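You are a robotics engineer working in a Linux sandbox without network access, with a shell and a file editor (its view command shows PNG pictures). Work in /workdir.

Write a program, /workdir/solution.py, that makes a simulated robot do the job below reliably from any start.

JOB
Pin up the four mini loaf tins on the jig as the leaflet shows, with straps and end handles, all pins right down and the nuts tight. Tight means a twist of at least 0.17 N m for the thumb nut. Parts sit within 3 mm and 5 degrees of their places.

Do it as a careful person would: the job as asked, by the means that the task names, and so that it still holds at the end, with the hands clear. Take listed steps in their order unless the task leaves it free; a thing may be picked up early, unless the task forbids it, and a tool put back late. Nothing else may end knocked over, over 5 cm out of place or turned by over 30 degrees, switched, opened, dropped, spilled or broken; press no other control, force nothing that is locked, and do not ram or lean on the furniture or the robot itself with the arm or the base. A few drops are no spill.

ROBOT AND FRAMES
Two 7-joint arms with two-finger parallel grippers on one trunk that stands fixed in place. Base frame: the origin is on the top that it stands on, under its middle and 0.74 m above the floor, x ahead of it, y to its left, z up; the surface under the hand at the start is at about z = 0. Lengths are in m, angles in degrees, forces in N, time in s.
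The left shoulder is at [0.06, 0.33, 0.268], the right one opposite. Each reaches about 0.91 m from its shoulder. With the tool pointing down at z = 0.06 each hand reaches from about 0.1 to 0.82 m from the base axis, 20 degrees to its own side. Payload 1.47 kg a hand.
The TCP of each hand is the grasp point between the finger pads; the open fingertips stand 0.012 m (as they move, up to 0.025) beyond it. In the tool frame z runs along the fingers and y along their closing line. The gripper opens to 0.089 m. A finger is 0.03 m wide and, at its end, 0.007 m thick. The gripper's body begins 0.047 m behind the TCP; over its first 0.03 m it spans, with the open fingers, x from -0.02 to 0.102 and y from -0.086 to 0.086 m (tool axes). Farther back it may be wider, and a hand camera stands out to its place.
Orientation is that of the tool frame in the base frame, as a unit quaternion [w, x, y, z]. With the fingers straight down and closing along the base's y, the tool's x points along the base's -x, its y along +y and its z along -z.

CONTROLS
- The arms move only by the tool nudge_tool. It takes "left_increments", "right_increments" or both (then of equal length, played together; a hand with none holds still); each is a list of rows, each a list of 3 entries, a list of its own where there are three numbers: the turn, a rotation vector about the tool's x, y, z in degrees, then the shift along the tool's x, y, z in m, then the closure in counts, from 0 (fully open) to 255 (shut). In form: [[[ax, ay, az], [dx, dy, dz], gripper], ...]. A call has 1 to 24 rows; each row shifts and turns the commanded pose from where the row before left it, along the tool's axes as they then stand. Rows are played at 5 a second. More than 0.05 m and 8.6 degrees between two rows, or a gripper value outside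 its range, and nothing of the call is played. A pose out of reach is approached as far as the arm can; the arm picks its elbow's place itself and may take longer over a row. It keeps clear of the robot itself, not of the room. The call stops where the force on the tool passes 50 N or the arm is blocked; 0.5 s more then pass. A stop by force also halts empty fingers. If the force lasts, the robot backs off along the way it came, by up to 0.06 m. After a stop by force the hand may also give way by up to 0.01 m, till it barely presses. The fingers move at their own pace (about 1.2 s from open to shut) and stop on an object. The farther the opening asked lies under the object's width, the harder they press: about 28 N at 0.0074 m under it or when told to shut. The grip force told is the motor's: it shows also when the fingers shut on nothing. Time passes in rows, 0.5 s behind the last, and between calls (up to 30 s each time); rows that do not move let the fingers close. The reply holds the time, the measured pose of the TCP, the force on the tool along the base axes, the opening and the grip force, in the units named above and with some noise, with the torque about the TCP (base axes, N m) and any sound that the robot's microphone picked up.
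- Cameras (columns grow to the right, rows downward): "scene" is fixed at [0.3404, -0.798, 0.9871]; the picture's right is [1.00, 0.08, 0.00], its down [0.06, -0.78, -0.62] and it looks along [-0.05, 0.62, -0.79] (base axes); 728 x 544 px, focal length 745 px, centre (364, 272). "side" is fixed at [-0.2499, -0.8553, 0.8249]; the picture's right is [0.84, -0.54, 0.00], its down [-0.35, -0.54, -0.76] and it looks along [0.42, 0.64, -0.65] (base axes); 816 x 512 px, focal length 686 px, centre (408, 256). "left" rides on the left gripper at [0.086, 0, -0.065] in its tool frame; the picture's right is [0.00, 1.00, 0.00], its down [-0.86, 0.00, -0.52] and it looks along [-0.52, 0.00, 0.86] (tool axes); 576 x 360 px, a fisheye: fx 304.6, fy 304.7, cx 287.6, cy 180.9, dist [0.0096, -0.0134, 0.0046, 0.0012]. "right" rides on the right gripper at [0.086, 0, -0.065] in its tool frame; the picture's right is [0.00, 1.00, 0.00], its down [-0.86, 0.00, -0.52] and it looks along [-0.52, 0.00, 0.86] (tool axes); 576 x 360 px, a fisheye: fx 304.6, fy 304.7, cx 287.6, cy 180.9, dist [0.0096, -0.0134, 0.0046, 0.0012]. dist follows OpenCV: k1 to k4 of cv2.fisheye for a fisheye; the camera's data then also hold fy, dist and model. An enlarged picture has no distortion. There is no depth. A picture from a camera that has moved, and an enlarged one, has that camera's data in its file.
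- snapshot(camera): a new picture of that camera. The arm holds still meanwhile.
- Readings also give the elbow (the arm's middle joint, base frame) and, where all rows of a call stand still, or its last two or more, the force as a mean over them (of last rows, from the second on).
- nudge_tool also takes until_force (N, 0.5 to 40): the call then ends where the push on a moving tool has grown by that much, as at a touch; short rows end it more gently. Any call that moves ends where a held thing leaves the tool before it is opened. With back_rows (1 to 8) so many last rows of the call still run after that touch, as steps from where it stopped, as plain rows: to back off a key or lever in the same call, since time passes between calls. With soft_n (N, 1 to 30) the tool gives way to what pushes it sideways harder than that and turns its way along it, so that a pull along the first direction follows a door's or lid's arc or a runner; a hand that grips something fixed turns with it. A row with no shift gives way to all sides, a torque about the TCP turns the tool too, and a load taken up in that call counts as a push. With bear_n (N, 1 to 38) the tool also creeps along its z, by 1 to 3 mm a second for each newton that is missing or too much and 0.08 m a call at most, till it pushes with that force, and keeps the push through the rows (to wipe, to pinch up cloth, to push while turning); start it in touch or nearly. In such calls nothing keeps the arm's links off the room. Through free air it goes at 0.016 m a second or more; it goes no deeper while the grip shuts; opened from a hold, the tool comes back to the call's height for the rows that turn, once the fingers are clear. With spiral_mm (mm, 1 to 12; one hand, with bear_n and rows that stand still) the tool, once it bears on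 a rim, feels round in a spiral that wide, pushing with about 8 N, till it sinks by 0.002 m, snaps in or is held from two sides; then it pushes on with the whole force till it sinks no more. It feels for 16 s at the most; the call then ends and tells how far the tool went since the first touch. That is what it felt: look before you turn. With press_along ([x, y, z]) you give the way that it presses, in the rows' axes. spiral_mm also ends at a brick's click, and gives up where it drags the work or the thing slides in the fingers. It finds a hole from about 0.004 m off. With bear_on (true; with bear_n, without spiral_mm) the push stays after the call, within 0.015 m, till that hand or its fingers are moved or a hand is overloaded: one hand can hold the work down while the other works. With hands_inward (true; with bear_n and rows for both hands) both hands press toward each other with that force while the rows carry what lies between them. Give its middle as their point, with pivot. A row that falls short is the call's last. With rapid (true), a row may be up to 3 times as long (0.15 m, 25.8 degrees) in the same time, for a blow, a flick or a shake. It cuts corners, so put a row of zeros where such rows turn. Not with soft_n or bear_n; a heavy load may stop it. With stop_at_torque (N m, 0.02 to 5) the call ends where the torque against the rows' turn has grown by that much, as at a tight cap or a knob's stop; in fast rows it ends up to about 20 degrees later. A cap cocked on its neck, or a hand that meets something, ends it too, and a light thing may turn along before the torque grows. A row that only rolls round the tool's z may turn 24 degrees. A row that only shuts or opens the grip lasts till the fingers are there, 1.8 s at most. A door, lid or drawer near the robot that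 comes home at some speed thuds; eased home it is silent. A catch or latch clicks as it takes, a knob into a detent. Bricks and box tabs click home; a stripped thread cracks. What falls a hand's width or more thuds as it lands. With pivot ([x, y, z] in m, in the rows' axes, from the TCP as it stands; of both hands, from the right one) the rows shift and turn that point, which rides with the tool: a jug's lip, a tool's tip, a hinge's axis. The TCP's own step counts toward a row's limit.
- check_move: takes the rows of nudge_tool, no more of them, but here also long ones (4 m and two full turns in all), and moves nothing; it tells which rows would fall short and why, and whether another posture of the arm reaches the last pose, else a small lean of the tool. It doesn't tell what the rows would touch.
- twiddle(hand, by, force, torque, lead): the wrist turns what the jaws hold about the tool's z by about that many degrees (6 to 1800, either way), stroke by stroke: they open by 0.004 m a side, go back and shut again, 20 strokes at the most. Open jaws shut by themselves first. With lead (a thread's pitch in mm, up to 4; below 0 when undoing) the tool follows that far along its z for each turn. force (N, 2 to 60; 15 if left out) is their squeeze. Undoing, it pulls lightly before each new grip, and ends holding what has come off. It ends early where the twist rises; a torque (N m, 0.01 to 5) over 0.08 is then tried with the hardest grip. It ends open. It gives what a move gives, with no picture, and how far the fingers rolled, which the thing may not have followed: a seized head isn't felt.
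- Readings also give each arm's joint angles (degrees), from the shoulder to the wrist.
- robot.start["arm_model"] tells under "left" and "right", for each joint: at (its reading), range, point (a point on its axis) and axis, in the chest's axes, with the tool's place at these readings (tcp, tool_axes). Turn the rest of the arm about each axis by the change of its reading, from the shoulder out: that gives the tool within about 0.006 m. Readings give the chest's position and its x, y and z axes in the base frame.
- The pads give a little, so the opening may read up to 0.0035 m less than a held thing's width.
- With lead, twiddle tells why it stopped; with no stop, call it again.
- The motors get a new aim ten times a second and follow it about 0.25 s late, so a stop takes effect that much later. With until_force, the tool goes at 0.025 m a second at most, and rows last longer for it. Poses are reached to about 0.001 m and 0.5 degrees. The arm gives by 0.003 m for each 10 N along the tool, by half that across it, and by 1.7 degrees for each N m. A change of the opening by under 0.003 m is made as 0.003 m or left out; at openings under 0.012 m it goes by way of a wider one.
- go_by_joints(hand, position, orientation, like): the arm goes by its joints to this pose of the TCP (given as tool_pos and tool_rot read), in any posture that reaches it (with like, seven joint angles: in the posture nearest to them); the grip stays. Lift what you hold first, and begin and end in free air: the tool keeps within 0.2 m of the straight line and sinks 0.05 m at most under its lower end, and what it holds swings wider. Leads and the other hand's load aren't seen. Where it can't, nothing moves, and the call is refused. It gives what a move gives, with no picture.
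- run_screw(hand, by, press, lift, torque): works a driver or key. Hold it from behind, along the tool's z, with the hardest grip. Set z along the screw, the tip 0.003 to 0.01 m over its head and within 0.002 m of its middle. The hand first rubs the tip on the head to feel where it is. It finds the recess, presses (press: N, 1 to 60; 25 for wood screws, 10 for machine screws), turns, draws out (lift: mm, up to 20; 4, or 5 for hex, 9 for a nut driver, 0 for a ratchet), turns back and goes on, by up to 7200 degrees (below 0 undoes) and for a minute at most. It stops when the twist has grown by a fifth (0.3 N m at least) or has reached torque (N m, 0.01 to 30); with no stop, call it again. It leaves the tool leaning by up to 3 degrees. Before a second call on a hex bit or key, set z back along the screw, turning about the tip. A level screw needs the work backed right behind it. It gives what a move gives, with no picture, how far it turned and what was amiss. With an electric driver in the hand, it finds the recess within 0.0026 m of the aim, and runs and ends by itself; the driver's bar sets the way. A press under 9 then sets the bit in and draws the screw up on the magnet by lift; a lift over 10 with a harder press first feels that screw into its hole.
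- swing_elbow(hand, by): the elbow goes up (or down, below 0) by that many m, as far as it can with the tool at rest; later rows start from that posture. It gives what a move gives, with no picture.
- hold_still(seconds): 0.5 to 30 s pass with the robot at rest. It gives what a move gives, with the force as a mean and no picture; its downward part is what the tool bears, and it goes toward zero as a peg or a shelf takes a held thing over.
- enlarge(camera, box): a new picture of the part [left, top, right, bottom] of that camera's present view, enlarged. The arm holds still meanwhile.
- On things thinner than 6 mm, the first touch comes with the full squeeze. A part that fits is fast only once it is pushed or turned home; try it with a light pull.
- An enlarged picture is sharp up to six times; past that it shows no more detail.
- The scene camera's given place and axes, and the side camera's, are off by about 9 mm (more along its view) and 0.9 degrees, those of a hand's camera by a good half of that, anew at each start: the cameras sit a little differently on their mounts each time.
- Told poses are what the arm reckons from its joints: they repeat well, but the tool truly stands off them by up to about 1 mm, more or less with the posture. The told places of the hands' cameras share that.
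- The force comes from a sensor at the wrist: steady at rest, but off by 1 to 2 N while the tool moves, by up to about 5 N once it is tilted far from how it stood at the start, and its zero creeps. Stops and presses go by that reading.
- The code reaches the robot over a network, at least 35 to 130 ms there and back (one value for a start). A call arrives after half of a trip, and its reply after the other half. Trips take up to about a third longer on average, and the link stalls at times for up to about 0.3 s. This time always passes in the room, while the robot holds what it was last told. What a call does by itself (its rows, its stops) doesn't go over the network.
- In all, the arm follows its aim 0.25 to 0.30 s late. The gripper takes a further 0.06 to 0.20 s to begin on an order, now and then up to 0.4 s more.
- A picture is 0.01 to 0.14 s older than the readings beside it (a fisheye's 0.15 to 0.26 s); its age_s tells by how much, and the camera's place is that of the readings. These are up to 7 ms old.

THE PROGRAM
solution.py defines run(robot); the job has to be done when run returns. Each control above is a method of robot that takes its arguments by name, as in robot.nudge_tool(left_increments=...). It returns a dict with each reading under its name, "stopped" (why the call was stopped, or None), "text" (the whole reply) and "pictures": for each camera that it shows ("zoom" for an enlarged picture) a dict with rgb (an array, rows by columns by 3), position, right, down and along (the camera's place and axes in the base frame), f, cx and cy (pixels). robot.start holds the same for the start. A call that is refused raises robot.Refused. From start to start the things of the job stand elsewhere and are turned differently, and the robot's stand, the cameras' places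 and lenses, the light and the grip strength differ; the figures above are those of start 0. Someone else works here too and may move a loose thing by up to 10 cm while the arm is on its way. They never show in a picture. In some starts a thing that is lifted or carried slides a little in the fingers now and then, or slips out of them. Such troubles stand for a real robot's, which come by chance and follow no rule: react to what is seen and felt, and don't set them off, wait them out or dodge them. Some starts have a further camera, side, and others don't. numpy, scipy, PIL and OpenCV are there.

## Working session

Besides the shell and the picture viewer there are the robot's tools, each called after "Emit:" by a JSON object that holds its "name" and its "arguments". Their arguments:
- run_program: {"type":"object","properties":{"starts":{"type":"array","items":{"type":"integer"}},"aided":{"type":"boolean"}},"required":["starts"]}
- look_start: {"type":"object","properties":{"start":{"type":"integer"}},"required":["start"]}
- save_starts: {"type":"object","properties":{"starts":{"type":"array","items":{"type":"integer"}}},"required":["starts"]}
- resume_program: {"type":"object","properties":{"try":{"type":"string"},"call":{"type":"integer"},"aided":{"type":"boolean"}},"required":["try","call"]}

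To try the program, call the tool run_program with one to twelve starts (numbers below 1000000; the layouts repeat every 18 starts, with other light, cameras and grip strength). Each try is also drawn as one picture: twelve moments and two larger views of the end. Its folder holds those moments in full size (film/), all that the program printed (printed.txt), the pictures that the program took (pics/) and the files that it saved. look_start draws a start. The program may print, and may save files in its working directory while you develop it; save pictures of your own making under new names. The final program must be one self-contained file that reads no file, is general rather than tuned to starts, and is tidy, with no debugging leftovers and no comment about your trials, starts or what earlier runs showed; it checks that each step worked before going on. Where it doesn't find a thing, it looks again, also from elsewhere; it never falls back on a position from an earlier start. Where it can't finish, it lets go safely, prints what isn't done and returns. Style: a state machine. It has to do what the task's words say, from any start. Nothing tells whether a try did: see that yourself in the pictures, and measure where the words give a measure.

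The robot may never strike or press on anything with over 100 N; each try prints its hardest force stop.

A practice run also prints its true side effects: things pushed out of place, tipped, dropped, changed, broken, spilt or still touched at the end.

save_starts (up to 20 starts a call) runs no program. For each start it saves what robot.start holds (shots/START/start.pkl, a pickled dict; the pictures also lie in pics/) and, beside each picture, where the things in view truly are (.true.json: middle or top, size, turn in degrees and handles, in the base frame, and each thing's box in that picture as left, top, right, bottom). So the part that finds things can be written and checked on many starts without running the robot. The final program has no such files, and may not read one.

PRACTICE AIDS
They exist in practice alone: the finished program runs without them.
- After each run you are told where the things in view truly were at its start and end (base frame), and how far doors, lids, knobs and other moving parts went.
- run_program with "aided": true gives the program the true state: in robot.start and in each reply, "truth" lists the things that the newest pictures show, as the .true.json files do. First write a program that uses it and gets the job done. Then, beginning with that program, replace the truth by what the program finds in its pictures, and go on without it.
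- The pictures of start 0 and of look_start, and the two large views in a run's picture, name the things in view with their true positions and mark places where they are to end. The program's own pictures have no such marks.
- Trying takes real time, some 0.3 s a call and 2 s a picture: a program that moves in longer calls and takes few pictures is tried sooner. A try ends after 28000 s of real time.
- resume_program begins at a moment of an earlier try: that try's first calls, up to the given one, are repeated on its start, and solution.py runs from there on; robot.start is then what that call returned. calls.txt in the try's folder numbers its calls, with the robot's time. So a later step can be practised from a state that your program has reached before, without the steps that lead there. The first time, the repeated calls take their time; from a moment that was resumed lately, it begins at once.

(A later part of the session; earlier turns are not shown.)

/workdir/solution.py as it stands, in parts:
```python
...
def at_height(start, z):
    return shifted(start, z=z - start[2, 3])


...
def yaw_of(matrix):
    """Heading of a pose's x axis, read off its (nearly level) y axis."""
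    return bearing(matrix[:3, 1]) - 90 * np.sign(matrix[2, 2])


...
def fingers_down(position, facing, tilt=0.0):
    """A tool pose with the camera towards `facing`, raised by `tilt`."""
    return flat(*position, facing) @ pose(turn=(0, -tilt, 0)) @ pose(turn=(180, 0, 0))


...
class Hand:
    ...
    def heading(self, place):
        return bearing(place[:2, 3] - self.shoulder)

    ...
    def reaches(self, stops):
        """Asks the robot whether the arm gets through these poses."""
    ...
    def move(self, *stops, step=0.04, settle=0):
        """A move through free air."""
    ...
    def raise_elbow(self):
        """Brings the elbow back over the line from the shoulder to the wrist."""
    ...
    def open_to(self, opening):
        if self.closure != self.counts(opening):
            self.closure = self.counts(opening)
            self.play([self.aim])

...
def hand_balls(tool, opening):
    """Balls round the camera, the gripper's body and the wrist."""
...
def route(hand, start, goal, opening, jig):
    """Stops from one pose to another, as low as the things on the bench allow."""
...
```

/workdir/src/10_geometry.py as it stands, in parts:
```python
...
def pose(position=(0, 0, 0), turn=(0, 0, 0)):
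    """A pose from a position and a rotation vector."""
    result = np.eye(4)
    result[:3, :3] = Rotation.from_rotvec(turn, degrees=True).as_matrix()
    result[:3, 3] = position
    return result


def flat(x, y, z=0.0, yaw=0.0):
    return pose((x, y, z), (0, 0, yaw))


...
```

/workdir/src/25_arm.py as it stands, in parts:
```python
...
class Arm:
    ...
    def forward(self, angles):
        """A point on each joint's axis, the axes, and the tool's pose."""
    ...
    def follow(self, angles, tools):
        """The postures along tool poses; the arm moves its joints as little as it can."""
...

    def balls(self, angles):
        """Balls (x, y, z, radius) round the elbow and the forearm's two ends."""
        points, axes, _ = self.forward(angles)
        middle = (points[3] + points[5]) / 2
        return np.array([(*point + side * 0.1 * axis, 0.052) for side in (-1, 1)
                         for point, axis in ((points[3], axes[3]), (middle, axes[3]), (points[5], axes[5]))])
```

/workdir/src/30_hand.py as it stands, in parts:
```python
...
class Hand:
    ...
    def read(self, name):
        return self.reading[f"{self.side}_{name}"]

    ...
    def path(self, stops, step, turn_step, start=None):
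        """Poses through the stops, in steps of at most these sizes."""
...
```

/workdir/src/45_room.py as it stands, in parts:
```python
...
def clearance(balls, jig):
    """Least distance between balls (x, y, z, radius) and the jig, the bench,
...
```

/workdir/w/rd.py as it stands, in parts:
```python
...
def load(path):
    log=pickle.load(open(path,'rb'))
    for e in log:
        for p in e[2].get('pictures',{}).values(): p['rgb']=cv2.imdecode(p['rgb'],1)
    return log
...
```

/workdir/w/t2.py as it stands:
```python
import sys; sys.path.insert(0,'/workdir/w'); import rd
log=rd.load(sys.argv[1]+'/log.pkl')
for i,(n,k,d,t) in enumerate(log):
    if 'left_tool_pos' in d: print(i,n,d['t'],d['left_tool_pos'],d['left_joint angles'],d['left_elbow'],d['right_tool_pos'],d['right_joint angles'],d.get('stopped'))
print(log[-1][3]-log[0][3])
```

```bash
cd /workdir; for s in 1 2 5 11 14 0; do echo == $s; grep -v "^left [0-9]\|^right [0-9]\|  view" runs/011_start$s/out.txt | cut -c1-190 ; grep "^left [0-9]" runs/011_start$s/out.txt | tail -1;  grep "^right [0-9]" runs/011_start$s/out.txt | tail -1; done
```

```text
== 1
jig [0.3105 0.0496] 0.0 0.7373887 13.3
t 38.4
mini loaf tin (0.459, 0.402, 0.021) r 0.405 left (0, 0, 0) 0.0 clear 0.026 carry True [2.1, -2.4, -12.4, 140.0, -0.7, 42.4, -1.8] [0.0989, 0.3399, 0.5631]
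mini loaf tin (0.381, 0.308, 0.021) r 0.322 left (0, 0, 0) 0.0 clear 0.019 carry True [8.7, -18.5, -4.9, 155.7, -2.1, 43.1, 15.6] [0.018, 0.341, 0.5631]
mini loaf tin (0.25, 0.453, 0.021) r 0.226 left (0, 0, 0) 0.66 clear 0.050 carry True [-32.0, -44.2, -1.3, 172.6, -0.8, 51.7, 89.6] [-0.0821, 0.2429, 0.5151]
    no right (180, 0, 0) 0.05 right hand would fall short: row 6, 7, 8 (row 6: the arm would meet the other arm; short by 0.078 m and 0.0 degrees; no clear post
    no right (0, 0, 0) 0.11 right hand would fall short: row 5, 6, 7, 8 (row 5: the arm would meet the other arm; short by 0.016 m and 4.0 degrees; no clear p
    no right (180, -15, 0) 0.55 right hand would fall short: row 6, 7, 8 (row 6: the arm would meet the other arm; short by 0.034 m and 1.0 degrees; no clear post
    no right (180, 15, 0) 0.55 right hand would fall short: row 6, 7, 8, 9 (row 6: the arm would meet the other arm; short by 0.014 m and 0.0 degrees; no clear p
    no right (0, -15, 0) 0.61 right hand would fall short: row 8, 9, 10 (row 8: the arm would meet the other arm; short by 0.102 m and 23.0 degrees; no clear po
    no right (0, 15, 0) 0.62 right hand would fall short: row 6, 7, 8, 9 (row 6: the arm would meet the other arm; short by 0.004 m and 1.0 degrees; no clear p
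    no right (180, 0, -0.025) 0.79 right hand would fall short: row 6, 7, 8 (row 6: the arm would meet the other arm; short by 0.055 m and 0.0 degrees; no clear post
    no right (180, 0, 0.025) 0.81 right hand would fall short: row 6, 7, 8 (row 6: the arm would meet the other arm; short by 0.102 m and 1.0 degrees; no clear post
    no right (0, 0, 0.025) 0.85 right hand would fall short: row 5, 6, 7, 8 (row 5: the arm would meet the other arm; short by 0.022 m and 6.0 degrees; no clear p
    no right (0, 0, -0.025) 0.88 right hand would fall short: row 5, 6, 7, 8 (row 5: the arm would meet the other arm; short by 0.004 m and 1.0 degrees; no clear p
    no right (180, 30, 0) 1.05 right hand would fall short: row 6, 7, 8, 9 (row 6: the arm would meet the other arm; short by 0.036 m and 2.0 degrees; no clear p
    no right (0, 30, 0) 1.12 right hand would fall short: row 8, 9, 10 (row 8: the arm would meet the other arm; short by 0.026 m and 10.0 degrees; no clear po
    no left (0, 30, 0) 2.75 room
    no left (180, 45, 0) 2.95 room
    no left (180, 45, 0.025) 3.29 room
    no left (0, 30, -0.025) 3.32 room
    no left (180, -15, 0) 3.44 room
    no left (180, 30, 0) 3.5 room
    no left (0, 15, 0) 3.52 room
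    no left (180, 0, 0) 3.79 room
    no left (180, 30, 0.025) 3.8 room
    no left (0, 0, 0) 3.86 room
    no left (0, 15, -0.025) 3.89 room
    no left (0, 30, 0.025) 3.97 room
CANNOT mini loaf tin (0.094, 0.236, 0.021)
end handle (0.478, -0.229, 0.009) r 0.430 right (180, 0, 0) 0.11 clear 0.011 carry True [-130.1, -4.7, 141.7, 135.6, 4.2, 40.9, 0.8] [0.1269, -0.301, 0.557]
end handle (0.415, -0.327, 0.009) r 0.356 right (180, 0, 0) 0.0 clear 0.039 carry True [-141.5, 13.2, 138.6, 150.8, -13.6, 40.1, 19.1] [0.0588, -0.375, 0.562]
t 122.1
left 6 [-1.5874  1.597   5.4106] [ 0.2658 -0.5721  0.1145] [ 0.3007  0.049  -0.0008] -0.03 0.324
right 6 [ 5.696   1.9888 -8.5207] [-0.0586 -0.0662  0.1983] [0.2995 0.05   0.0006] 0.03 0.145
== 2
jig [0.3186 0.057 ] 0.0 0.72996235 13.2
t 38.4
mini loaf tin (0.414, 0.451, 0.021) r 0.374 left (0, 0, 0) 0.0 clear 0.038 carry True [-16.4, -7.9, -2.3, 145.9, -0.6, 42.1, -23.3] [0.0711, 0.3351, 0.5651]
mini loaf tin (0.403, 0.305, 0.021) r 0.344 left (0, 0, 0) 0.16 clear 0.011 carry True [-4.0, -13.8, 8.3, 151.6, 3.1, 42.1, -22.2] [0.0411, 0.3211, 0.565]
    no left (180, -15, 0) 0.5 room
mini loaf tin (0.24, 0.46, 0.021) r 0.222 left (180, 0, 0) 0.71 clear 0.065 carry True [-30.0, -46.0, -7.0, 173.3, -6.4, 52.4, -17.0] [-0.0941, 0.2479, 0.509]
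    no right (180, 0, 0) 0.01 right hand would fall short: row 6, 7, 8 (row 6: the arm would meet the other arm; short by 0.077 m and 7.0 degrees; no clear post
    no right (180, -15, 0) 0.51 right hand would fall short: row 6, 7, 8, 9 (row 6: the arm would meet the other arm; short by 0.017 m and 2.0 degrees; no clear p
    no right (180, 15, 0) 0.51 right hand would fall short: row 6 (row 6: the arm would meet the other arm; short by 0.018 m and 2.0 degrees; another posture of 
    no right (0, 0, 0) 0.69 right hand would fall short: row 6, 7, 8 (row 6: the arm would meet the other arm; short by 0.088 m and 33.0 degrees; no clear pos
    no right (180, 0, -0.025) 0.76 right hand would fall short: row 6, 7, 8 (row 6: the arm would meet the other arm; short by 0.099 m and 9.0 degrees; no clear post
    no right (180, 0, 0.025) 0.77 right hand would fall short: row 6, 7, 8 (row 6: the arm would meet the other arm; short by 0.041 m and 4.0 degrees; no clear post
    no right (180, 30, 0) 1.01 right hand would fall short: row 7, 8, 9 (row 7: the arm would meet the other arm; short by 0.006 m and 1.0 degrees; another postu
    no right (0, -15, 0) 1.19 right hand would fall short: row 8, 9, 10 (row 8: the arm would meet the other arm; short by 0.009 m and 3.0 degrees; another post
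    no right (0, 15, 0) 1.19 right hand would fall short: row 6, 7, 8, 9 (row 6: the arm would meet the other arm; short by 0.021 m and 9.0 degrees; no clear p
    no right (180, 15, -0.025) 1.26 right hand would fall short: row 6, 7, 8 (row 6: the arm would meet the other arm; short by 0.057 m and 6.0 degrees; no clear post
    no right (180, -15, 0.025) 1.26 right hand would fall short: row 7, 8, 9 (row 7: the arm would meet the other arm; short by 0.092 m and 10.0 degrees; no clear pos
    no right (180, 15, 0.025) 1.27 right hand would fall short: row 6, 7, 8 (row 6: the arm would meet the other arm; short by 0.008 m and 1.0 degrees; another postu
mini loaf tin (0.138, 0.209, 0.021) r 0.144 left (180, 30, 0) 1.35 clear 0.054 carry True [12.1, -95.6, 77.7, 157.9, 50.1, 102.9, 92.9] [-0.237, 0.341, 0.2509]
end handle (0.487, -0.288, 0.009) r 0.430 right (180, 0, 0) 0.16 clear 0.011 carry True [-131.0, -4.3, 134.5, 136.5, 4.9, 40.7, 12.0] [0.1271, -0.31, 0.5569]
end handle (0.43, -0.183, 0.009) r 0.400 right (180, 0, 0) 0.0 clear 0.022 carry True [-123.9, 3.8, 143.6, 143.7, -3.4, 39.7, 37.4] [0.098, -0.3291, 0.563]
t 131.0
left 8 [-6.2359  2.5041  3.2577] [-0.3245  0.1738  0.1083] [0.3002 0.0498 0.    ] 0.02 0.13
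right 6 [ 5.2658 -5.5514 -8.3877] [-0.3973 -0.3633  0.1202] [0.2999 0.0496 0.0008] -0.24 0.331
== 5
jig [0.3109 0.0502] 0.0 0.71452314 13.2
t 38.3
    no left (180, 0, 0) 0.01 room
    no left (0, 0, 0) 0.29 room
    no left (180, 15, 0) 0.51 room
    no left (180, 0, -0.025) 0.76 room
    no left (180, 0, 0.025) 0.76 room
    no left (0, -15, 0) 0.79 room
    no left (0, 15, 0) 0.8 room
    no left (0, 0, 0.025) 1.02 room
    no left (0, 0, -0.025) 1.06 room
    no left (180, 15, -0.025) 1.26 room
    no left (0, 30, 0) 1.3 room
    no left (0, 15, 0.025) 1.52 room
    no right (0, 0, 0) 7.04 room
    no right (180, 0, 0) 7.05 room
    no right (0, 15, 0) 7.56 room
    no right (0, -15, 0) 7.66 room
    no right (180, 15, 0) 7.67 room
    no right (180, 0, -0.025) 7.78 room
    no right (0, 0, -0.025) 7.79 room
    no right (0, 0, 0.025) 7.81 room
    no right (180, 0, 0.025) 7.83 room
    no right (0, 30, 0) 8.2 room
    no right (0, 15, 0.025) 8.28 room
    no right (0, 15, -0.025) 8.35 room
CANNOT mini loaf tin (0.458, 0.476, 0.021)
mini loaf tin (0.337, 0.303, 0.021) r 0.278 left (0, 0, 0) 0.18 clear 0.011 carry True [2.0, -29.0, 4.2, 163.9, 2.9, 45.0, 7.4] [-0.0361, 0.3289, 0.55]
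mini loaf tin (0.248, 0.408, 0.021) r 0.204 left (0, -15, 0) 0.51 clear 0.062 carry True [-2.5, -30.8, -9.0, 163.3, -13.6, 61.0, -22.6] [-0.046, 0.3342, 0.5459]
    no right (180, 0, 0) 0.19 right hand would fall short: row 8 (row 8: the arm would meet the robot's body; short by 0.006 m and 0.0 degrees; no clear posture
    no right (0, 0, 0) 0.49 right hand would fall short: row 6, 7, 8 (row 6: the arm would meet the other arm; short by 0.079 m and 24.0 degrees; no clear pos
    no right (180, 15, 0) 0.52 right hand would fall short: row 7, 8, 9 (row 7: the arm would meet the other arm; short by 0.046 m and 3.0 degrees; no clear post
    no right (180, 0, 0.025) 0.77 right hand would fall short: row 6, 7, 8 (row 6: the arm would meet the other arm; short by 0.021 m and 1.0 degrees; no clear post
    no right (0, -15, 0) 0.81 right hand would fall short: row 8, 9, 10 (row 8: the arm would meet the other arm; short by 0.05 m and 12.0 degrees; no clear pos
    no right (180, 30, 0) 1.02 right hand would fall short: row 7, 8, 9 (row 7: the arm would meet the robot's body; short by 0.095 m and 5.0 degrees; no clear p
    no right (0, 0, 0.025) 1.05 right hand would fall short: row 6, 7, 8 (row 6: the arm would meet the other arm; short by 0.082 m and 25.0 degrees; no clear pos
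    no right (180, 15, 0.025) 1.27 right hand would fall short: row 7, 8, 9 (row 7: the arm would meet the other arm; short by 0.08 m and 4.0 degrees; no clear postu
mini loaf tin (0.185, 0.274, 0.021) r 0.617 right (180, 0, -0.025) 1.3 clear 0.011 carry True [42.9, 50.2, 50.9, 79.4, -39.8, 69.0, 65.7] [0.2129, -0.132, 0.4301]
end handle (0.478, -0.179, 0.009) r 0.445 right (0, 0, 0) 0.86 clear 0.021 carry True [21.7, 5.9, -3.7, 132.8, 0.6, 41.4, -170.4] [0.138, -0.303, 0.554]
end handle (0.454, -0.315, 0.009) r 0.395 right (180, 0, 0) 0.18 clear 0.011 carry True [2.4, -3.2, -2.2, 143.8, -0.1, 39.2, 16.1] [0.096, -0.3299, 0.5631]
t 129.8
left 8 [ 1.7807  0.0074 -2.1113] [-0.3207 -0.4176 -0.531 ] [0.2996 0.0499 0.0011] -0.21 0.107
right 6 [ 3.6659 -2.61    0.0137] [0.0391 0.2212 0.2563] [0.3002 0.0499 0.0009] 0.03 0.213
== 11
jig [0.3189 0.0508] 0.0 0.7351795 13.1
t 37.5
mini loaf tin (0.458, 0.328, 0.021) r 0.398 left (0, 0, 0) 0.46 clear 0.010 carry True [-2.8, -3.5, 3.2, 141.2, 0.1, 42.4, -20.8] [0.0939, 0.3291, 0.5641]
    no left (0, 0, 0) 0.03 room
    no left (180, 0, 0) 0.12 room
mini loaf tin (0.425, 0.484, 0.021) r 0.396 left (0, -15, 0) 0.53 clear 0.047 carry True [-8.6, 2.0, -4.8, 134.4, -17.0, 51.5, -52.8] [0.1209, 0.344, 0.559]
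mini loaf tin (0.223, 0.396, 0.021) r 0.176 left (0, -15, 0) 0.87 clear 0.063 carry True [-9.8, -36.9, -0.3, 167.3, -7.8, 63.4, -22.8] [-0.072, 0.3071, 0.5341]
    no right (0, 0, 0) 0.05 right hand would fall short: row 5, 6, 7, 8 (row 5: the arm would meet the other arm; short by 0.032 m and 8.0 degrees; no clear p
    no right (180, 0, 0) 0.1 right hand would fall short: row 6, 7, 8 (row 6: the arm would meet the other arm; short by 0.073 m and 2.0 degrees; no clear post
    no right (0, -15, 0) 0.55 right hand would fall short: row 7, 8, 9 (row 7: the arm would meet the other arm; short by 0.108 m and 23.0 degrees; no clear pos
    no right (0, 15, 0) 0.56 right hand would fall short: row 6, 7, 8, 9 (row 6: the arm would meet the other arm; short by 0.013 m and 3.0 degrees; no clear p
    no right (180, -15, 0) 0.6 right hand would fall short: row 6, 7, 8 (row 6: the arm would meet the other arm; short by 0.04 m and 1.0 degrees; no clear postu
    no right (180, 15, 0) 0.61 right hand would fall short: row 6, 7, 8 (row 6: the arm would meet the other arm; short by 0.117 m and 3.0 degrees; no clear post
    no right (0, 0, 0.025) 0.8 right hand would fall short: row 5, 6, 7, 8 (row 5: the arm would meet the other arm; short by 0.046 m and 11.0 degrees; no clear 
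    no right (0, 0, -0.025) 0.81 right hand would fall short: row 5, 6, 7, 8 (row 5: the arm would meet the other arm; short by 0.014 m and 3.0 degrees; no clear p
    no right (180, 0, -0.025) 0.84 right hand would fall short: row 6, 7, 8 (row 6: the arm would meet the other arm; short by 0.058 m and 1.0 degrees; no clear post
    no right (180, 0, 0.025) 0.87 right hand would fall short: row 6, 7, 8 (row 6: the arm would meet the other arm; short by 0.105 m and 1.0 degrees; no clear post
    no right (0, 30, 0) 1.06 right hand would fall short: row 7, 8, 9 (row 7: the arm would meet the other arm; short by 0.039 m and 12.0 degrees; another post
    no right (180, 30, 0) 1.11 right hand would fall short: row 6, 7, 8, 9 (row 6: the arm would meet the other arm; short by 0.048 m and 3.0 degrees; no clear p
mini loaf tin (0.098, 0.213, 0.021) r 0.123 left (0, 30, 0) 1.83 clear 0.018 carry True [45.5, -31.5, -7.5, 166.7, 9.6, 71.9, -158.1] [-0.011, 0.4129, 0.5451]
end handle (0.436, -0.327, 0.009) r 0.375 right (180, 0, 0) 0.0 clear 0.015 carry True [-121.3, 8.7, 119.2, 144.8, -11.8, 40.3, -17.8] [0.089, -0.37, 0.5619]
end handle (0.432, -0.227, 0.009) r 0.386 right (180, 0, 0) 0.0 clear 0.017 carry True [-120.5, 5.8, 133.4, 144.7, -6.6, 39.6, 8.4] [0.096, -0.344, 0.5628]
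t 131.0
left 7 [-9.8279 -1.4137  4.5993] [-0.1752  0.2502  0.0972] [0.3    0.05   0.0005] -0.01 0.111
right 6 [ 0.3406 -4.8407 -3.6134] [ 0.7584 -0.5179 -0.2717] [0.3012 0.0497 0.0005] -0.29 0.376
== 14
jig [0.3106 0.0509] 0.0 0.66974896 12.9
t 37.5
mini loaf tin (0.377, 0.31, 0.021) r 0.318 left (0, 0, 0) 0.17 clear 0.011 carry True [-2.9, -19.7, 6.8, 156.7, 3.2, 42.7, -10.7] [0.0109, 0.321, 0.5611]
    no left (0, 0, 0) 0.15 room
mini loaf tin (0.32, 0.481, 0.021) r 0.301 left (180, 0, 0) 0.43 clear 0.010 carry True [-37.3, -23.2, 7.5, 159.5, 4.4, 43.6, 65.1] [0.0101, 0.2842, 0.5581]
mini loaf tin (0.225, 0.338, 0.021) r 0.165 left (0, -15, 0) 0.86 clear 0.016 carry True [-5.1, -36.0, 3.8, 166.3, 1.4, 64.9, -4.1] [-0.0689, 0.3149, 0.5361]
mini loaf tin (0.188, 0.432, 0.021) r 0.164 left (180, -15, 0) 0.92 clear 0.061 carry True [-24.3, -37.4, -10.7, 166.9, -9.0, 65.5, -1.1] [-0.069, 0.2831, 0.532]
end handle (0.495, -0.312, 0.009) r 0.435 right (180, 0, 0) 0.17 clear 0.011 carry True [-131.2, -7.8, 131.4, 133.7, 8.7, 41.2, -21.9] [0.138, -0.2999, 0.5541]
end handle (0.483, -0.243, 0.009) r 0.432 right (180, 0, 0) 0.17 clear 0.011 carry True [-128.6, -4.8, 138.1, 135.6, 5.1, 40.9, 4.8] [0.1269, -0.3021, 0.5572]
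t 118.9
left 8 [  6.9609  -1.6485 -10.343 ] [ 0.2176  0.0326 -0.5718] [0.3001 0.0501 0.0004] -0.02 0.17
right 6 [ 5.8624 -5.7932 -5.7211] [-0.2273 -0.2213 -0.2793] [0.3004 0.0499 0.0008] 0.01 0.206
== 0
jig [ 0.3031 -0.0526] 0.0 0.7315185 11.7
t 36.7
Traceback (most recent call last):
  File "solution.py", line 759, in run
    try: Probe(robot).main()
         ~~~~~~~~~~~~~~~~~^^
  File "solution.py", line 721, in main
    s.look_at(L,apply(s.jig,t),d)
    ~~~~~~~~~^^^^^^^^^^^^^^^^^^^^
  File "solution.py", line 694, in look_at
    if clearance(hand_balls(tool,hand.read('width')),s.jig)>0.02 and s.travel(hand,tool):
                                                                     ~~~~~~~~^^^^^^^^^^^
  File "solution.py", line 691, in travel
    hand.move(*stops,settle=2); return True
    ~~~~~~~~~^^^^^^^^^^^^^^^^^
  File "solution.py", line 456, in move
    raise Setback(f"the {self.side} arm did not get there ({stopped or 'out of reach'})")
<run_path>.Setback: the left arm did not get there (stopped in row 1 (left hand): the arm was blocked (forearm on something outside); the commanded pose is now the measured one)
left 7 [ 3.5407 -2.414  -0.1974] [ 0.3773 -0.0417  0.8164] [ 0.2994 -0.0502  0.    ] -0.1 0.22
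```

```bash
cd /workdir; python w/t2.py runs/011_start0 | cut -c1-200 | tail -8; cat > w/t8.py <<'E'
import sys,glob; sys.path.insert(0,'/workdir/w'); import rd
for f in sorted(glob.glob('/workdir/src/[1-4]*.py')): exec(open(f).read())
log=rd.load(sys.argv[1]+'/log.pkl'); prev=log[0][2]; arms={s:Arm(prev,s) for s in ('left','right')}; jig=flat(.3,float(sys.argv[2]))
for i,(n,k,d,t) in enumerate(log):
    if n=='nudge_tool':
        side='left' if 'left_increments' in k else 'right'; a=arms[side]
        q=np.array(prev[side+'_joint angles']); T=a.forward(q)[2]; Ts=[]
        for r in k[side+'_increments']: T=T@pose(r[1],r[0]); Ts.append(T)
        Q=a.follow(q,Ts); print(i,side,len(Ts),'pred %.3f'%min(clearance(a.balls(x),jig) for x in Q),'end %.3f'%clearance(a.balls(np.array(d[side+'_joint angles'])),jig),np.round(Q[-1]-d[side+'_joint angles']))
    elif n=='swing_elbow': print(i,n,k,prev[k['hand']+'_elbow'],d[k['hand']+'_elbow'],d[k['hand']+'_joint angles'],d['t']-prev['t'],d['stopped'])
    if 'left_tool_pos' in d: prev=d
q=np.array(prev['left_joint angles']); print(arms['left'].forward(q)[:2]); print(arms['left'].balls(q))
E
python w/t8.py runs/011_start0 -0.05; python w/t8.py runs/011_start1 0.05 | grep swing;  python w/t8.py runs/011_start2 0.05 | grep swing
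```

```text
9 nudge_tool 21.1 [0.301, 0.0255, 0.1301] [30.0, -7.6, 21.6, 142.2, 3.9, 45.0, 35.9] [0.059, 0.308, 0.565] [0.3798, -0.2998, 0.5193] [-15.4, -18.9, 14.0, 85.4, 5.0, 112.9, -0.2] None
12 nudge_tool 25.4 [0.3, -0.1303, 0.1396] [36.6, 16.8, 27.7, 113.1, -9.7, 52.5, -33.5] [0.1489, 0.2331, 0.5351] [0.3798, -0.2999, 0.5193] [-15.4, -18.9, 14.0, 85.4, 4.9, 112.9, -0.3] None
15 nudge_tool 29.4 [0.2987, -0.0502, 0.1298] [24.1, 4.5, 34.0, 129.9, -3.6, 46.4, -127.3] [0.109, 0.2762, 0.5571] [0.3798, -0.2998, 0.5193] [-15.4, -18.9, 14.0, 85.4, 5.0, 112.9, -0.2] None
18 nudge_tool 32.9 [0.3364, 0.033, 0.1504] [13.2, 0.7, 22.5, 130.4, 26.1, 61.3, -127.3] [0.1061, 0.298, 0.56] [0.3799, -0.2999, 0.5193] [-15.4, -18.9, 14.0, 85.4, 4.9, 112.9, -0.2] None
21 nudge_tool 36.7 [0.2989, -0.1, 0.1897] [29.6, 7.5, 32.6, 115.9, -4.9, 57.9, -23.5] [0.117, 0.265, 0.553] [0.3798, -0.2999, 0.5193] [-15.4, -18.9, 14.0, 85.4, 4.9, 112.9, -0.2] None
24 nudge_tool 40.0 [0.3731, 0.2256, 0.32] [6.8, -29.5, 8.9, 129.0, 4.6, 80.3, -4.7] [-0.039, 0.3338, 0.549] [0.3798, -0.2999, 0.5193] [-15.4, -18.9, 14.0, 85.4, 4.9, 112.9, -0.2] None
27 nudge_tool 42.2 [0.3747, 0.2277, 0.3199] [21.2, -28.9, -2.4, 128.8, -1.3, 80.1, 1.4] [-0.028, 0.367, 0.5502] [0.3797, -0.2994, 0.5191] [-15.4, -19.0, 14.1, 85.5, 5.0, 112.9, -0.2] stopped in row 1 
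78.24347352981567
1 right 23 pred 0.328 end 0.329 [-1.  0.  1. -0. -0.  0. -0.]
2 left 24 pred 0.090 end 0.095 [ 0. -0. -0.  0. -0. -0.  0.]
3 left 2 pred 0.095 end 0.095 [ 0.  0. -0. -0.  0.  0. -0.]
6 left 14 pred 0.093 end 0.119 [ 0. -0. -0.  0. -0.  0.  0.]
9 left 15 pred 0.067 end 0.077 [-0.  0.  0.  0.  0. -0. -0.]
12 left 16 pred 0.067 end 0.170 [ 1. -0. -1. -0.  0.  0. -0.]
15 left 15 pred 0.111 end 0.119 [-0.  0.  0. -0.  0.  0. -0.]
18 left 13 pred 0.067 end 0.068 [-0. -0.  0.  0. -0.  0.  0.]
21 left 14 pred 0.067 end 0.136 [-0.  0.  0. -0. -0. -0.  0.]
24 left 11 pred 0.020 end 0.018 [-1.  0.  1. -0.  0. -0. -0.]
27 left 16 pred 0.019 end -0.013 [-22. -56.  38.  18.  24.  31.  85.]
(array([[ 0.06  ,  0.33  ,  0.268 ],
       [ 0.06  ,  0.33  ,  0.268 ],
       [-0.072 ,  0.3812,  0.5245],
       [-0.0284,  0.3667,  0.5498],
       [ 0.3032,  0.2522,  0.5673],
       [ 0.3032,  0.2522,  0.5673],
       [ 0.3749,  0.2273,  0.4702]]), array([[ 0.    ,  0.    , -1.    ],
       [ 0.3616,  0.9323,  0.    ],
       [ 0.4506, -0.1748, -0.8755],
       [ 0.3271,  0.9448, -0.0202],
       [-0.9297,  0.3256,  0.1723],
       [ 0.3308,  0.9437,  0.0021],
       [-0.0004, -0.0021,  1.    ]]))
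[[-0.0611  0.2722  0.5519  0.052 ]
 [ 0.1047  0.215   0.5606  0.052 ]
 [ 0.2701  0.1579  0.567   0.052 ]
 [ 0.0043  0.4611  0.5478  0.052 ]
 [ 0.1701  0.4039  0.5565  0.052 ]
 [ 0.3362  0.3466  0.5675  0.052 ]]
1 swing_elbow {'hand': 'right', 'by': 0.2} [0.055, -0.4979, 0.5142] [0.0012, -0.406, 0.5498] [40.8, -27.9, -21.1, 131.5, -10.1, 75.2, -155.4] 1.5 None
61 swing_elbow {'hand': 'right', 'by': 0.2} [0.1151, -0.5441, 0.4672] [0.004, -0.422, 0.546] [-132.4, 30.2, 156.9, 131.0, -11.5, 77.5, 11.6] 1.6999999999999886 None
78 swing_elbow {'hand': 'right', 'by': 0.2} [0.035, -0.3939, 0.558] [0.021, -0.3469, 0.5631] [-164.6, 18.2, 173.3, 85.2, -2.5, 112.9, 8.2] 1.2999999999999972 None
1 swing_elbow {'hand': 'right', 'by': 0.2} [0.04, -0.511, 0.5029] [-0.0151, -0.4239, 0.5399] [41.8, -33.0, -22.2, 126.6, -11.9, 84.5, -155.8] 1.5 None
33 swing_elbow {'hand': 'left', 'by': 0.2} [0.028, 0.3041, 0.5629] [0.028, 0.3041, 0.5629] [2.5, -14.6, 31.6, 129.0, 11.1, 49.1, -8.6] 1.1000000000000014 None
62 swing_elbow {'hand': 'right', 'by': 0.2} [0.1181, -0.5482, 0.4619] [-0.0111, -0.3952, 0.55] [-144.7, 28.6, 166.4, 131.3, -6.5, 76.6, 6.4] 1.9000000000000057 None
79 swing_elbow {'hand': 'right', 'by': 0.2} [0.0331, -0.3928, 0.5581] [0.0331, -0.3928, 0.5581] [-133.3, 21.7, 153.2, 85.2, -10.5, 113.7, 17.4] 0.9000000000000057 None
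92 swing_elbow {'hand': 'right', 'by': 0.2} [0.0331, -0.3928, 0.5581] [0.0331, -0.3928, 0.5581] [-133.3, 21.7, 153.2, 85.2, -10.5, 113.7, 17.4] 2.1999999999999886 None
98 swing_elbow {'hand': 'left', 'by': 0.2} [-0.237, 0.341, 0.2509] [-0.1701, 0.386, 0.4479] [25.5, -56.1, 67.2, 161.8, 28.9, 77.0, 119.0] 1.6000000000000085 None
101 swing_elbow {'hand': 'right', 'by': 0.2} [0.0341, -0.3918, 0.5579] [0.0341, -0.3918, 0.5579] [-133.2, 21.3, 153.2, 84.9, -10.6, 114.1, 17.3] 0.9000000000000057 None
```

```bash
cd /workdir; python - <<'E'
p='/workdir/src/25_arm.py'; s=open(p).read()
a=s.index('    def balls(')
s=s[:a]+'''    def balls(self, angles):
        """Balls (x, y, z, radius) round the forearm, which bulges outward."""
        points, axes, _ = self.forward(angles)
        elbow, wrist, out = points[3], points[5], axes[3] * np.sign(points[0, 1])
        return np.array([(*elbow + 0.095 * out, 0.048), (*elbow - 0.02 * out, 0.06),
                         (*wrist + 0.27 * axes[4] * np.sign(axes[4] @ (elbow - wrist)) + 0.08 * out, 0.048),
                         (*wrist + 0.065 * axes[5] * np.sign(points[0, 1]), 0.042), (*wrist, 0.075)])
'''
open(p,'w').write(s)
E
cat > w/t9.py <<'E'
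import sys,glob; sys.path.insert(0,'/workdir/w'); import rd
for f in sorted(glob.glob('/workdir/src/[1-4]*.py')): exec(open(f).read())
for r,y0 in (('010_start1',.05),('010_start2',.05),('010_start5',.05),('010_start11',.05),('010_start14',.05),('010_start0',-.05),('011_start0',-.05)):
    log=rd.load(f'runs/{r}/log.pkl'); a=Arm(log[0][2],'left'); b=a.balls(np.array(log[-1][2]['left_joint angles']))
    print(r,np.round(y0+.55-b[:,1]-b[:,3],3))
E
python w/t9.py
cat > w/probe2.py <<'E'

import pickle, time
np.set_printoptions(precision=3,suppress=True,linewidth=200)
def main(robot):
    L,R=Hand(robot,'left'),Hand(robot,'right')
    truth=robot.start['truth']; y0=round(np.mean([o['centre'][1] for o in truth if o['name']=='flat strap'])/0.05)*0.05
    jig=flat(0.3,y0); op=0.066
    tins=[o for o in truth if o['name']=='mini loaf tin' and (np.hypot(o['centre'][0]-.06,o['centre'][1]-.33)<0.2 or y0<0 or o['centre'][1]>0.47)]
    def park(h): h.raise_elbow(); h.move(at_height(h.aim,0.35),fingers_down((*(h.shoulder+(0.33,-0.04*np.sign(h.shoulder[1]))),0.6),0))
    for h,o_ in ((L,R),(R,L)):
        park(o_); h.open_to(op); h.move(fingers_down((0.3,y0+0.04,0.2),h.heading(jig))); h.raise_elbow()
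        print(h.side,h.read('joint angles'),o_.read('joint angles'))
        for o in tins:
            c=o['centre']; part=flat(c[0],c[1],0,o['yaw']+90); print(' tin',c,yaw_of(part))
            for f in (0,180):
                for t in (-30,-15,0,15,30,45,60):
                    row=''
                    for x in (-0.028,0,0.028):
                        g=flat(0,0,0,f)@fingers_down((x,0,0.0225+0.006*abs(np.sin(np.radians(t)))),0,t)@pose((0,0,-0.0235))
                        pick=part@g; hover=pick@pose((0,0,-0.06))
                        if clearance(hand_balls(pick,op),jig)<0.003: row+=' | hand              '; continue
                        stops=route(h,h.aim,hover,op,jig)+[pick]
                        tools=h.path(stops,0.06,15); Q=h.arm.follow(h.read('joint angles'),tools)
                        ca=min(clearance(h.arm.balls(q),jig) for q in Q); ch=min(clearance(hand_balls(T,op),jig) for T in tools)
                        if ca<-0.03 or ch<0: row+=' | room %5.2f %5.2f  '%(ca,ch); continue
                        ok=h.reaches(stops)
                        row+=' | %s %5.2f %4d %4d %4d'%('YES' if ok else ' - ',ca,Q[:,1].min(),Q[:,3].max(),abs(Q[:,6]).max())
                    if 'YES' in row: print('  %3d %3d'%(f,t),row)
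def run(robot):
    import sys,traceback
    sys.stdout=open('out.txt','w')
    try: main(robot)
    except Exception: traceback.print_exc(file=sys.stdout)
    finally: sys.stdout.close(); sys.stdout=sys.__stdout__
E
cat src/[1-4]*.py w/probe2.py > solution.py; python -c "import solution"
```

```text
010_start1 [0.028 0.108 0.002 0.042 0.069]
010_start2 [0.036 0.116 0.005 0.029 0.054]
010_start5 [0.031 0.109 0.001 0.035 0.061]
010_start11 [0.036 0.114 0.004 0.029 0.054]
010_start14 [0.035 0.114 0.004 0.028 0.053]
010_start0 [0.005 0.1   0.056 0.138 0.168]
011_start0 [-0.004  0.092  0.036  0.144  0.173]
```

Emit:
{"name": "run_program", "arguments": {"starts": [1,2,5,11,0], "aided": true}}

```text
start 1: the program ran to its end; ended at 26 s after 47 calls; force stops 0; side effects: none; picture: runs/012_start1/film.png
truly, at the start (base frame, m): mini loaf tin middle [0.094, 0.236, 0.021], turned 98.0 degrees; mini loaf tin middle [0.25, 0.453, 0.021], turned 32.0 degrees; mini loaf tin middle [0.381, 0.308, 0.021], turned -80.0 degrees; mini loaf tin middle [0.459, 0.402, 0.021], turned -82.0 degrees; flat strap middle [0.418, 0.05, 0.015], turned -90.0 degrees; flat strap middle [0.466, 0.05, 0.015], turned -90.0 degrees; tack pin middle [0.195, -0.205, 0.025], turned -90.0 degrees; tack pin middle [0.195, -0.25, 0.025], turned -90.0 degrees; tack pin middle [0.238, -0.205, 0.025], turned -90.0 degrees; tack pin middle [0.238, -0.25, 0.025], turned -90.0 degrees; tack pin middle [0.281, -0.205, 0.025], turned -90.0 degrees; tack pin middle [0.281, -0.25, 0.025], turned -90.0 degrees; tack pin middle [0.324, -0.205, 0.025], turned -90.0 degrees; tack pin middle [0.324, -0.25, 0.025], turned -90.0 degrees; end handle middle [0.478, -0.229, 0.009],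 turned -82.0 degrees; end handle middle [0.415, -0.327, 0.009], turned -101.0 degrees
truly, at the end (base frame, m): mini loaf tin middle [0.094, 0.236, 0.021], turned 98.0 degrees; mini loaf tin middle [0.25, 0.453, 0.021], turned 32.0 degrees; mini loaf tin middle [0.381, 0.308, 0.021], turned -80.0 degrees; mini loaf tin middle [0.459, 0.402, 0.021], turned -82.0 degrees; flat strap middle [0.418, 0.05, 0.015], turned -90.0 degrees; flat strap middle [0.466, 0.05, 0.015], turned -90.0 degrees; tack pin middle [0.195, -0.205, 0.025], turned -90.0 degrees; tack pin middle [0.195, -0.25, 0.025], turned -90.0 degrees; tack pin middle [0.238, -0.205, 0.025], turned -90.0 degrees; tack pin middle [0.238, -0.25, 0.025], turned -90.0 degrees; tack pin middle [0.281, -0.205, 0.025], turned -90.0 degrees; tack pin middle [0.281, -0.25, 0.025], turned -90.0 degrees; tack pin middle [0.324, -0.205, 0.025], turned -90.0 degrees; tack pin middle [0.324, -0.25, 0.025], turned -90.0 degrees; end handle middle [0.478, -0.229, 0.009], turned -82.0 degrees; end handle middle [0.415, -0.327, 0.009], turned -101.0 degrees

start 2: the program ran to its end; ended at 31 s after 83 calls; force stops 0; side effects: none; picture: runs/012_start2/film.png
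truly, at the start (base frame, m): mini loaf tin middle [0.138, 0.209, 0.021], turned 155.0 degrees; mini loaf tin middle [0.24, 0.46, 0.021], turned 104.0 degrees; mini loaf tin middle [0.403, 0.305, 0.021], turned -114.0 degrees; mini loaf tin middle [0.414, 0.451, 0.021], turned -95.0 degrees; flat strap middle [0.418, 0.05, 0.015], turned -90.0 degrees; flat strap middle [0.466, 0.05, 0.015], turned -90.0 degrees; tack pin middle [0.195, -0.205, 0.025], turned -90.0 degrees; tack pin middle [0.195, -0.25, 0.025], turned -90.0 degrees; tack pin middle [0.238, -0.205, 0.025], turned -90.0 degrees; tack pin middle [0.238, -0.25, 0.025], turned -90.0 degrees; tack pin middle [0.281, -0.205, 0.025], turned -90.0 degrees; tack pin middle [0.281, -0.25, 0.025], turned -90.0 degrees; tack pin middle [0.324, -0.205, 0.025], turned -90.0 degrees; tack pin middle [0.324, -0.25, 0.025], turned -90.0 degrees; end handle middle [0.43, -0.183, 0.009], turned -105.0 degrees; end handle middle [0.487, -0.288, 0.009], turned -102.0 degrees
truly, at the end (base frame, m): mini loaf tin middle [0.138, 0.209, 0.021], turned 155.0 degrees; mini loaf tin middle [0.24, 0.46, 0.021], turned 104.0 degrees; mini loaf tin middle [0.403, 0.305, 0.021], turned -114.0 degrees; mini loaf tin middle [0.414, 0.451, 0.021], turned -95.0 degrees; flat strap middle [0.418, 0.05, 0.015], turned -90.0 degrees; flat strap middle [0.466, 0.05, 0.015], turned -90.0 degrees; tack pin middle [0.195, -0.205, 0.025], turned -90.0 degrees; tack pin middle [0.195, -0.25, 0.025], turned -90.0 degrees; tack pin middle [0.238, -0.205, 0.025], turned -90.0 degrees; tack pin middle [0.238, -0.25, 0.025], turned -90.0 degrees; tack pin middle [0.281, -0.205, 0.025], turned -90.0 degrees; tack pin middle [0.281, -0.25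, 0.025], turned -90.0 degrees; tack pin middle [0.324, -0.205, 0.025], turned -90.0 degrees; tack pin middle [0.324, -0.25, 0.025], turned -90.0 degrees; end handle middle [0.43, -0.183, 0.009], turned -105.0 degrees; end handle middle [0.487, -0.288, 0.009], turned -102.0 degrees

start 5: the program ran to its end; ended at 30 s after 86 calls; force stops 0; side effects: none; picture: runs/012_start5/film.png
truly, at the start (base frame, m): mini loaf tin middle [0.185, 0.274, 0.021], turned 122.0 degrees; mini loaf tin middle [0.248, 0.408, 0.021], turned -111.0 degrees; mini loaf tin middle [0.337, 0.303, 0.021], turned -86.0 degrees; mini loaf tin middle [0.458, 0.476, 0.021], turned 62.0 degrees; flat strap middle [0.418, 0.05, 0.015], turned -90.0 degrees; flat strap middle [0.466, 0.05, 0.015], turned -90.0 degrees; tack pin middle [0.195, -0.205, 0.025], turned -90.0 degrees; tack pin middle [0.195, -0.25, 0.025], turned -90.0 degrees; tack pin middle [0.238, -0.205, 0.025], turned -90.0 degrees; tack pin middle [0.238, -0.25, 0.025], turned -90.0 degrees; tack pin middle [0.281, -0.205, 0.025], turned -90.0 degrees; tack pin middle [0.281, -0.25, 0.025], turned -90.0 degrees; tack pin middle [0.324, -0.205, 0.025], turned -90.0 degrees; tack pin middle [0.324, -0.25, 0.025], turned -90.0 degrees; end handle middle [0.478, -0.179, 0.009], turned -82.0 degrees; end handle middle [0.454, -0.315, 0.009], turned -106.0 degrees
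truly, at the end (base frame, m): mini loaf tin middle [0.185, 0.274, 0.021], turned 122.0 degrees; mini loaf tin middle [0.248, 0.408, 0.021], turned -111.0 degrees; mini loaf tin middle [0.337, 0.303, 0.021], turned -86.0 degrees; mini loaf tin middle [0.458, 0.476, 0.021], turned 62.0 degrees; flat strap middle [0.418, 0.05, 0.015], turned -90.0 degrees; flat strap middle [0.466, 0.05, 0.015], turned -90.0 degrees; tack pin middle [0.195, -0.205, 0.025], turned -90.0 degrees; tack pin middle [0.195, -0.25, 0.025], turned -90.0 degrees; tack pin middle [0.238, -0.205, 0.025], turned -90.0 degrees; tack pin middle [0.238, -0.25, 0.025], turned -90.0 degrees; tack pin middle [0.281, -0.205, 0.025], turned -90.0 degrees; tack pin middle [0.281, -0.25, 0.025], turned -90.0 degrees; tack pin middle [0.324, -0.205, 0.025], turned -90.0 degrees; tack pin middle [0.324, -0.25, 0.025], turned -90.0 degrees; end handle middle [0.478, -0.179, 0.009], turned -82.0 degrees; end handle middle [0.454, -0.315, 0.009], turned -106.0 degrees

start 11: the program ran to its end; ended at 33 s after 154 calls; force stops 0; side effects: none; picture: runs/012_start11/film.png
truly, at the start (base frame, m): mini loaf tin middle [0.098, 0.213, 0.021], turned 77.0 degrees; mini loaf tin middle [0.223, 0.396, 0.021], turned -107.0 degrees; mini loaf tin middle [0.458, 0.328, 0.021], turned -111.0 degrees; mini loaf tin middle [0.425, 0.484, 0.021], turned -141.0 degrees; flat strap middle [0.416, 0.053, 0.015], turned -91.0 degrees; flat strap middle [0.466, 0.05, 0.015], turned -90.0 degrees; tack pin middle [0.195, -0.205, 0.025], turned -90.0 degrees; tack pin middle [0.195, -0.25, 0.025], turned -90.0 degrees; tack pin middle [0.238, -0.205, 0.025], turned -90.0 degrees; tack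 pin middle [0.238, -0.25, 0.025], turned -90.0 degrees; tack pin middle [0.281, -0.205, 0.025], turned -90.0 degrees; tack pin middle [0.281, -0.25, 0.025], turned -90.0 degrees; tack pin middle [0.324, -0.205, 0.025], turned -90.0 degrees; tack pin middle [0.324, -0.25, 0.025], turned -90.0 degrees; end handle middle [0.432, -0.227, 0.009], turned -80.0 degrees; end handle middle [0.436, -0.327, 0.009], turned -65.0 degrees
truly, at the end (base frame, m): mini loaf tin middle [0.098, 0.213, 0.021], turned 77.0 degrees; mini loaf tin middle [0.223, 0.396, 0.021], turned -107.0 degrees; mini loaf tin middle [0.458, 0.328, 0.021], turned -111.0 degrees; mini loaf tin middle [0.425, 0.484, 0.021], turned -141.0 degrees; flat strap middle [0.416, 0.053, 0.015], turned -91.0 degrees; flat strap middle [0.466, 0.05, 0.015], turned -90.0 degrees; tack pin middle [0.195, -0.205, 0.025], turned -90.0 degrees; tack pin middle [0.195, -0.25, 0.025], turned -90.0 degrees; tack pin middle [0.238, -0.205, 0.025], turned -90.0 degrees; tack pin middle [0.238, -0.25, 0.025], turned -90.0 degrees; tack pin middle [0.281, -0.205, 0.025], turned -90.0 degrees; tack pin middle [0.281, -0.25, 0.025], turned -90.0 degrees; tack pin middle [0.324, -0.205, 0.025], turned -90.0 degrees; tack pin middle [0.324, -0.25, 0.025], turned -90.0 degrees; end handle middle [0.432, -0.227, 0.009], turned -80.0 degrees; end handle middle [0.436, -0.327, 0.009], turned -65.0 degrees

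start 0: the program ran to its end; ended at 38 s after 184 calls; force stops 0; side effects: none; picture: runs/012_start0/film.png
truly, at the start (base frame, m): mini loaf tin middle [0.055, 0.139, 0.021], turned -73.0 degrees; mini loaf tin middle [0.237, 0.362, 0.021], turned 168.0 degrees; mini loaf tin middle [0.317, 0.203, 0.021], turned -100.0 degrees; mini loaf tin middle [0.407, 0.342, 0.021], turned 24.0 degrees; flat strap middle [0.418, -0.05, 0.015], turned -90.0 degrees; flat strap middle [0.466, -0.05, 0.015], turned -90.0 degrees; tack pin middle [0.195, -0.305, 0.025], turned -90.0 degrees; tack pin middle [0.195, -0.35, 0.025], turned -90.0 degrees; tack pin middle [0.238, -0.305, 0.025], turned -90.0 degrees; tack pin middle [0.238, -0.35, 0.025], turned -90.0 degrees; tack pin middle [0.281, -0.305, 0.025], turned -90.0 degrees; tack pin middle [0.281, -0.35, 0.025], turned -90.0 degrees; tack pin middle [0.324, -0.305, 0.025], turned -90.0 degrees; tack pin middle [0.324, -0.35, 0.025], turned -90.0 degrees; end handle middle [0.418, -0.294, 0.009], turned -114.0 degrees; end handle middle [0.493, -0.36, 0.009], turned -90.0 degrees
truly, at the end (base frame, m): mini loaf tin middle [0.055, 0.139, 0.021], turned -73.0 degrees; mini loaf tin middle [0.237, 0.362, 0.021], turned 168.0 degrees; mini loaf tin middle [0.317, 0.203, 0.021], turned -100.0 degrees; mini loaf tin middle [0.407, 0.342, 0.021], turned 24.0 degrees; flat strap middle [0.418, -0.05, 0.015], turned -90.0 degrees; flat strap middle [0.466, -0.05, 0.015], turned -90.0 degrees; tack pin middle [0.195, -0.305, 0.025], turned -90.0 degrees; tack pin middle [0.195, -0.35, 0.025], turned -90.0 degrees; tack pin middle [0.238, -0.305, 0.025], turned -90.0 degrees; tack pin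 middle [0.238, -0.35, 0.025], turned -90.0 degrees; tack pin middle [0.281, -0.305, 0.025], turned -90.0 degrees; tack pin middle [0.281, -0.35, 0.025], turned -90.0 degrees; tack pin middle [0.324, -0.305, 0.025], turned -90.0 degrees; tack pin middle [0.324, -0.35, 0.025], turned -90.0 degrees; end handle middle [0.418, -0.294, 0.009], turned -114.0 degrees; end handle middle [0.493, -0.36, 0.009], turned -90.0 degrees
```

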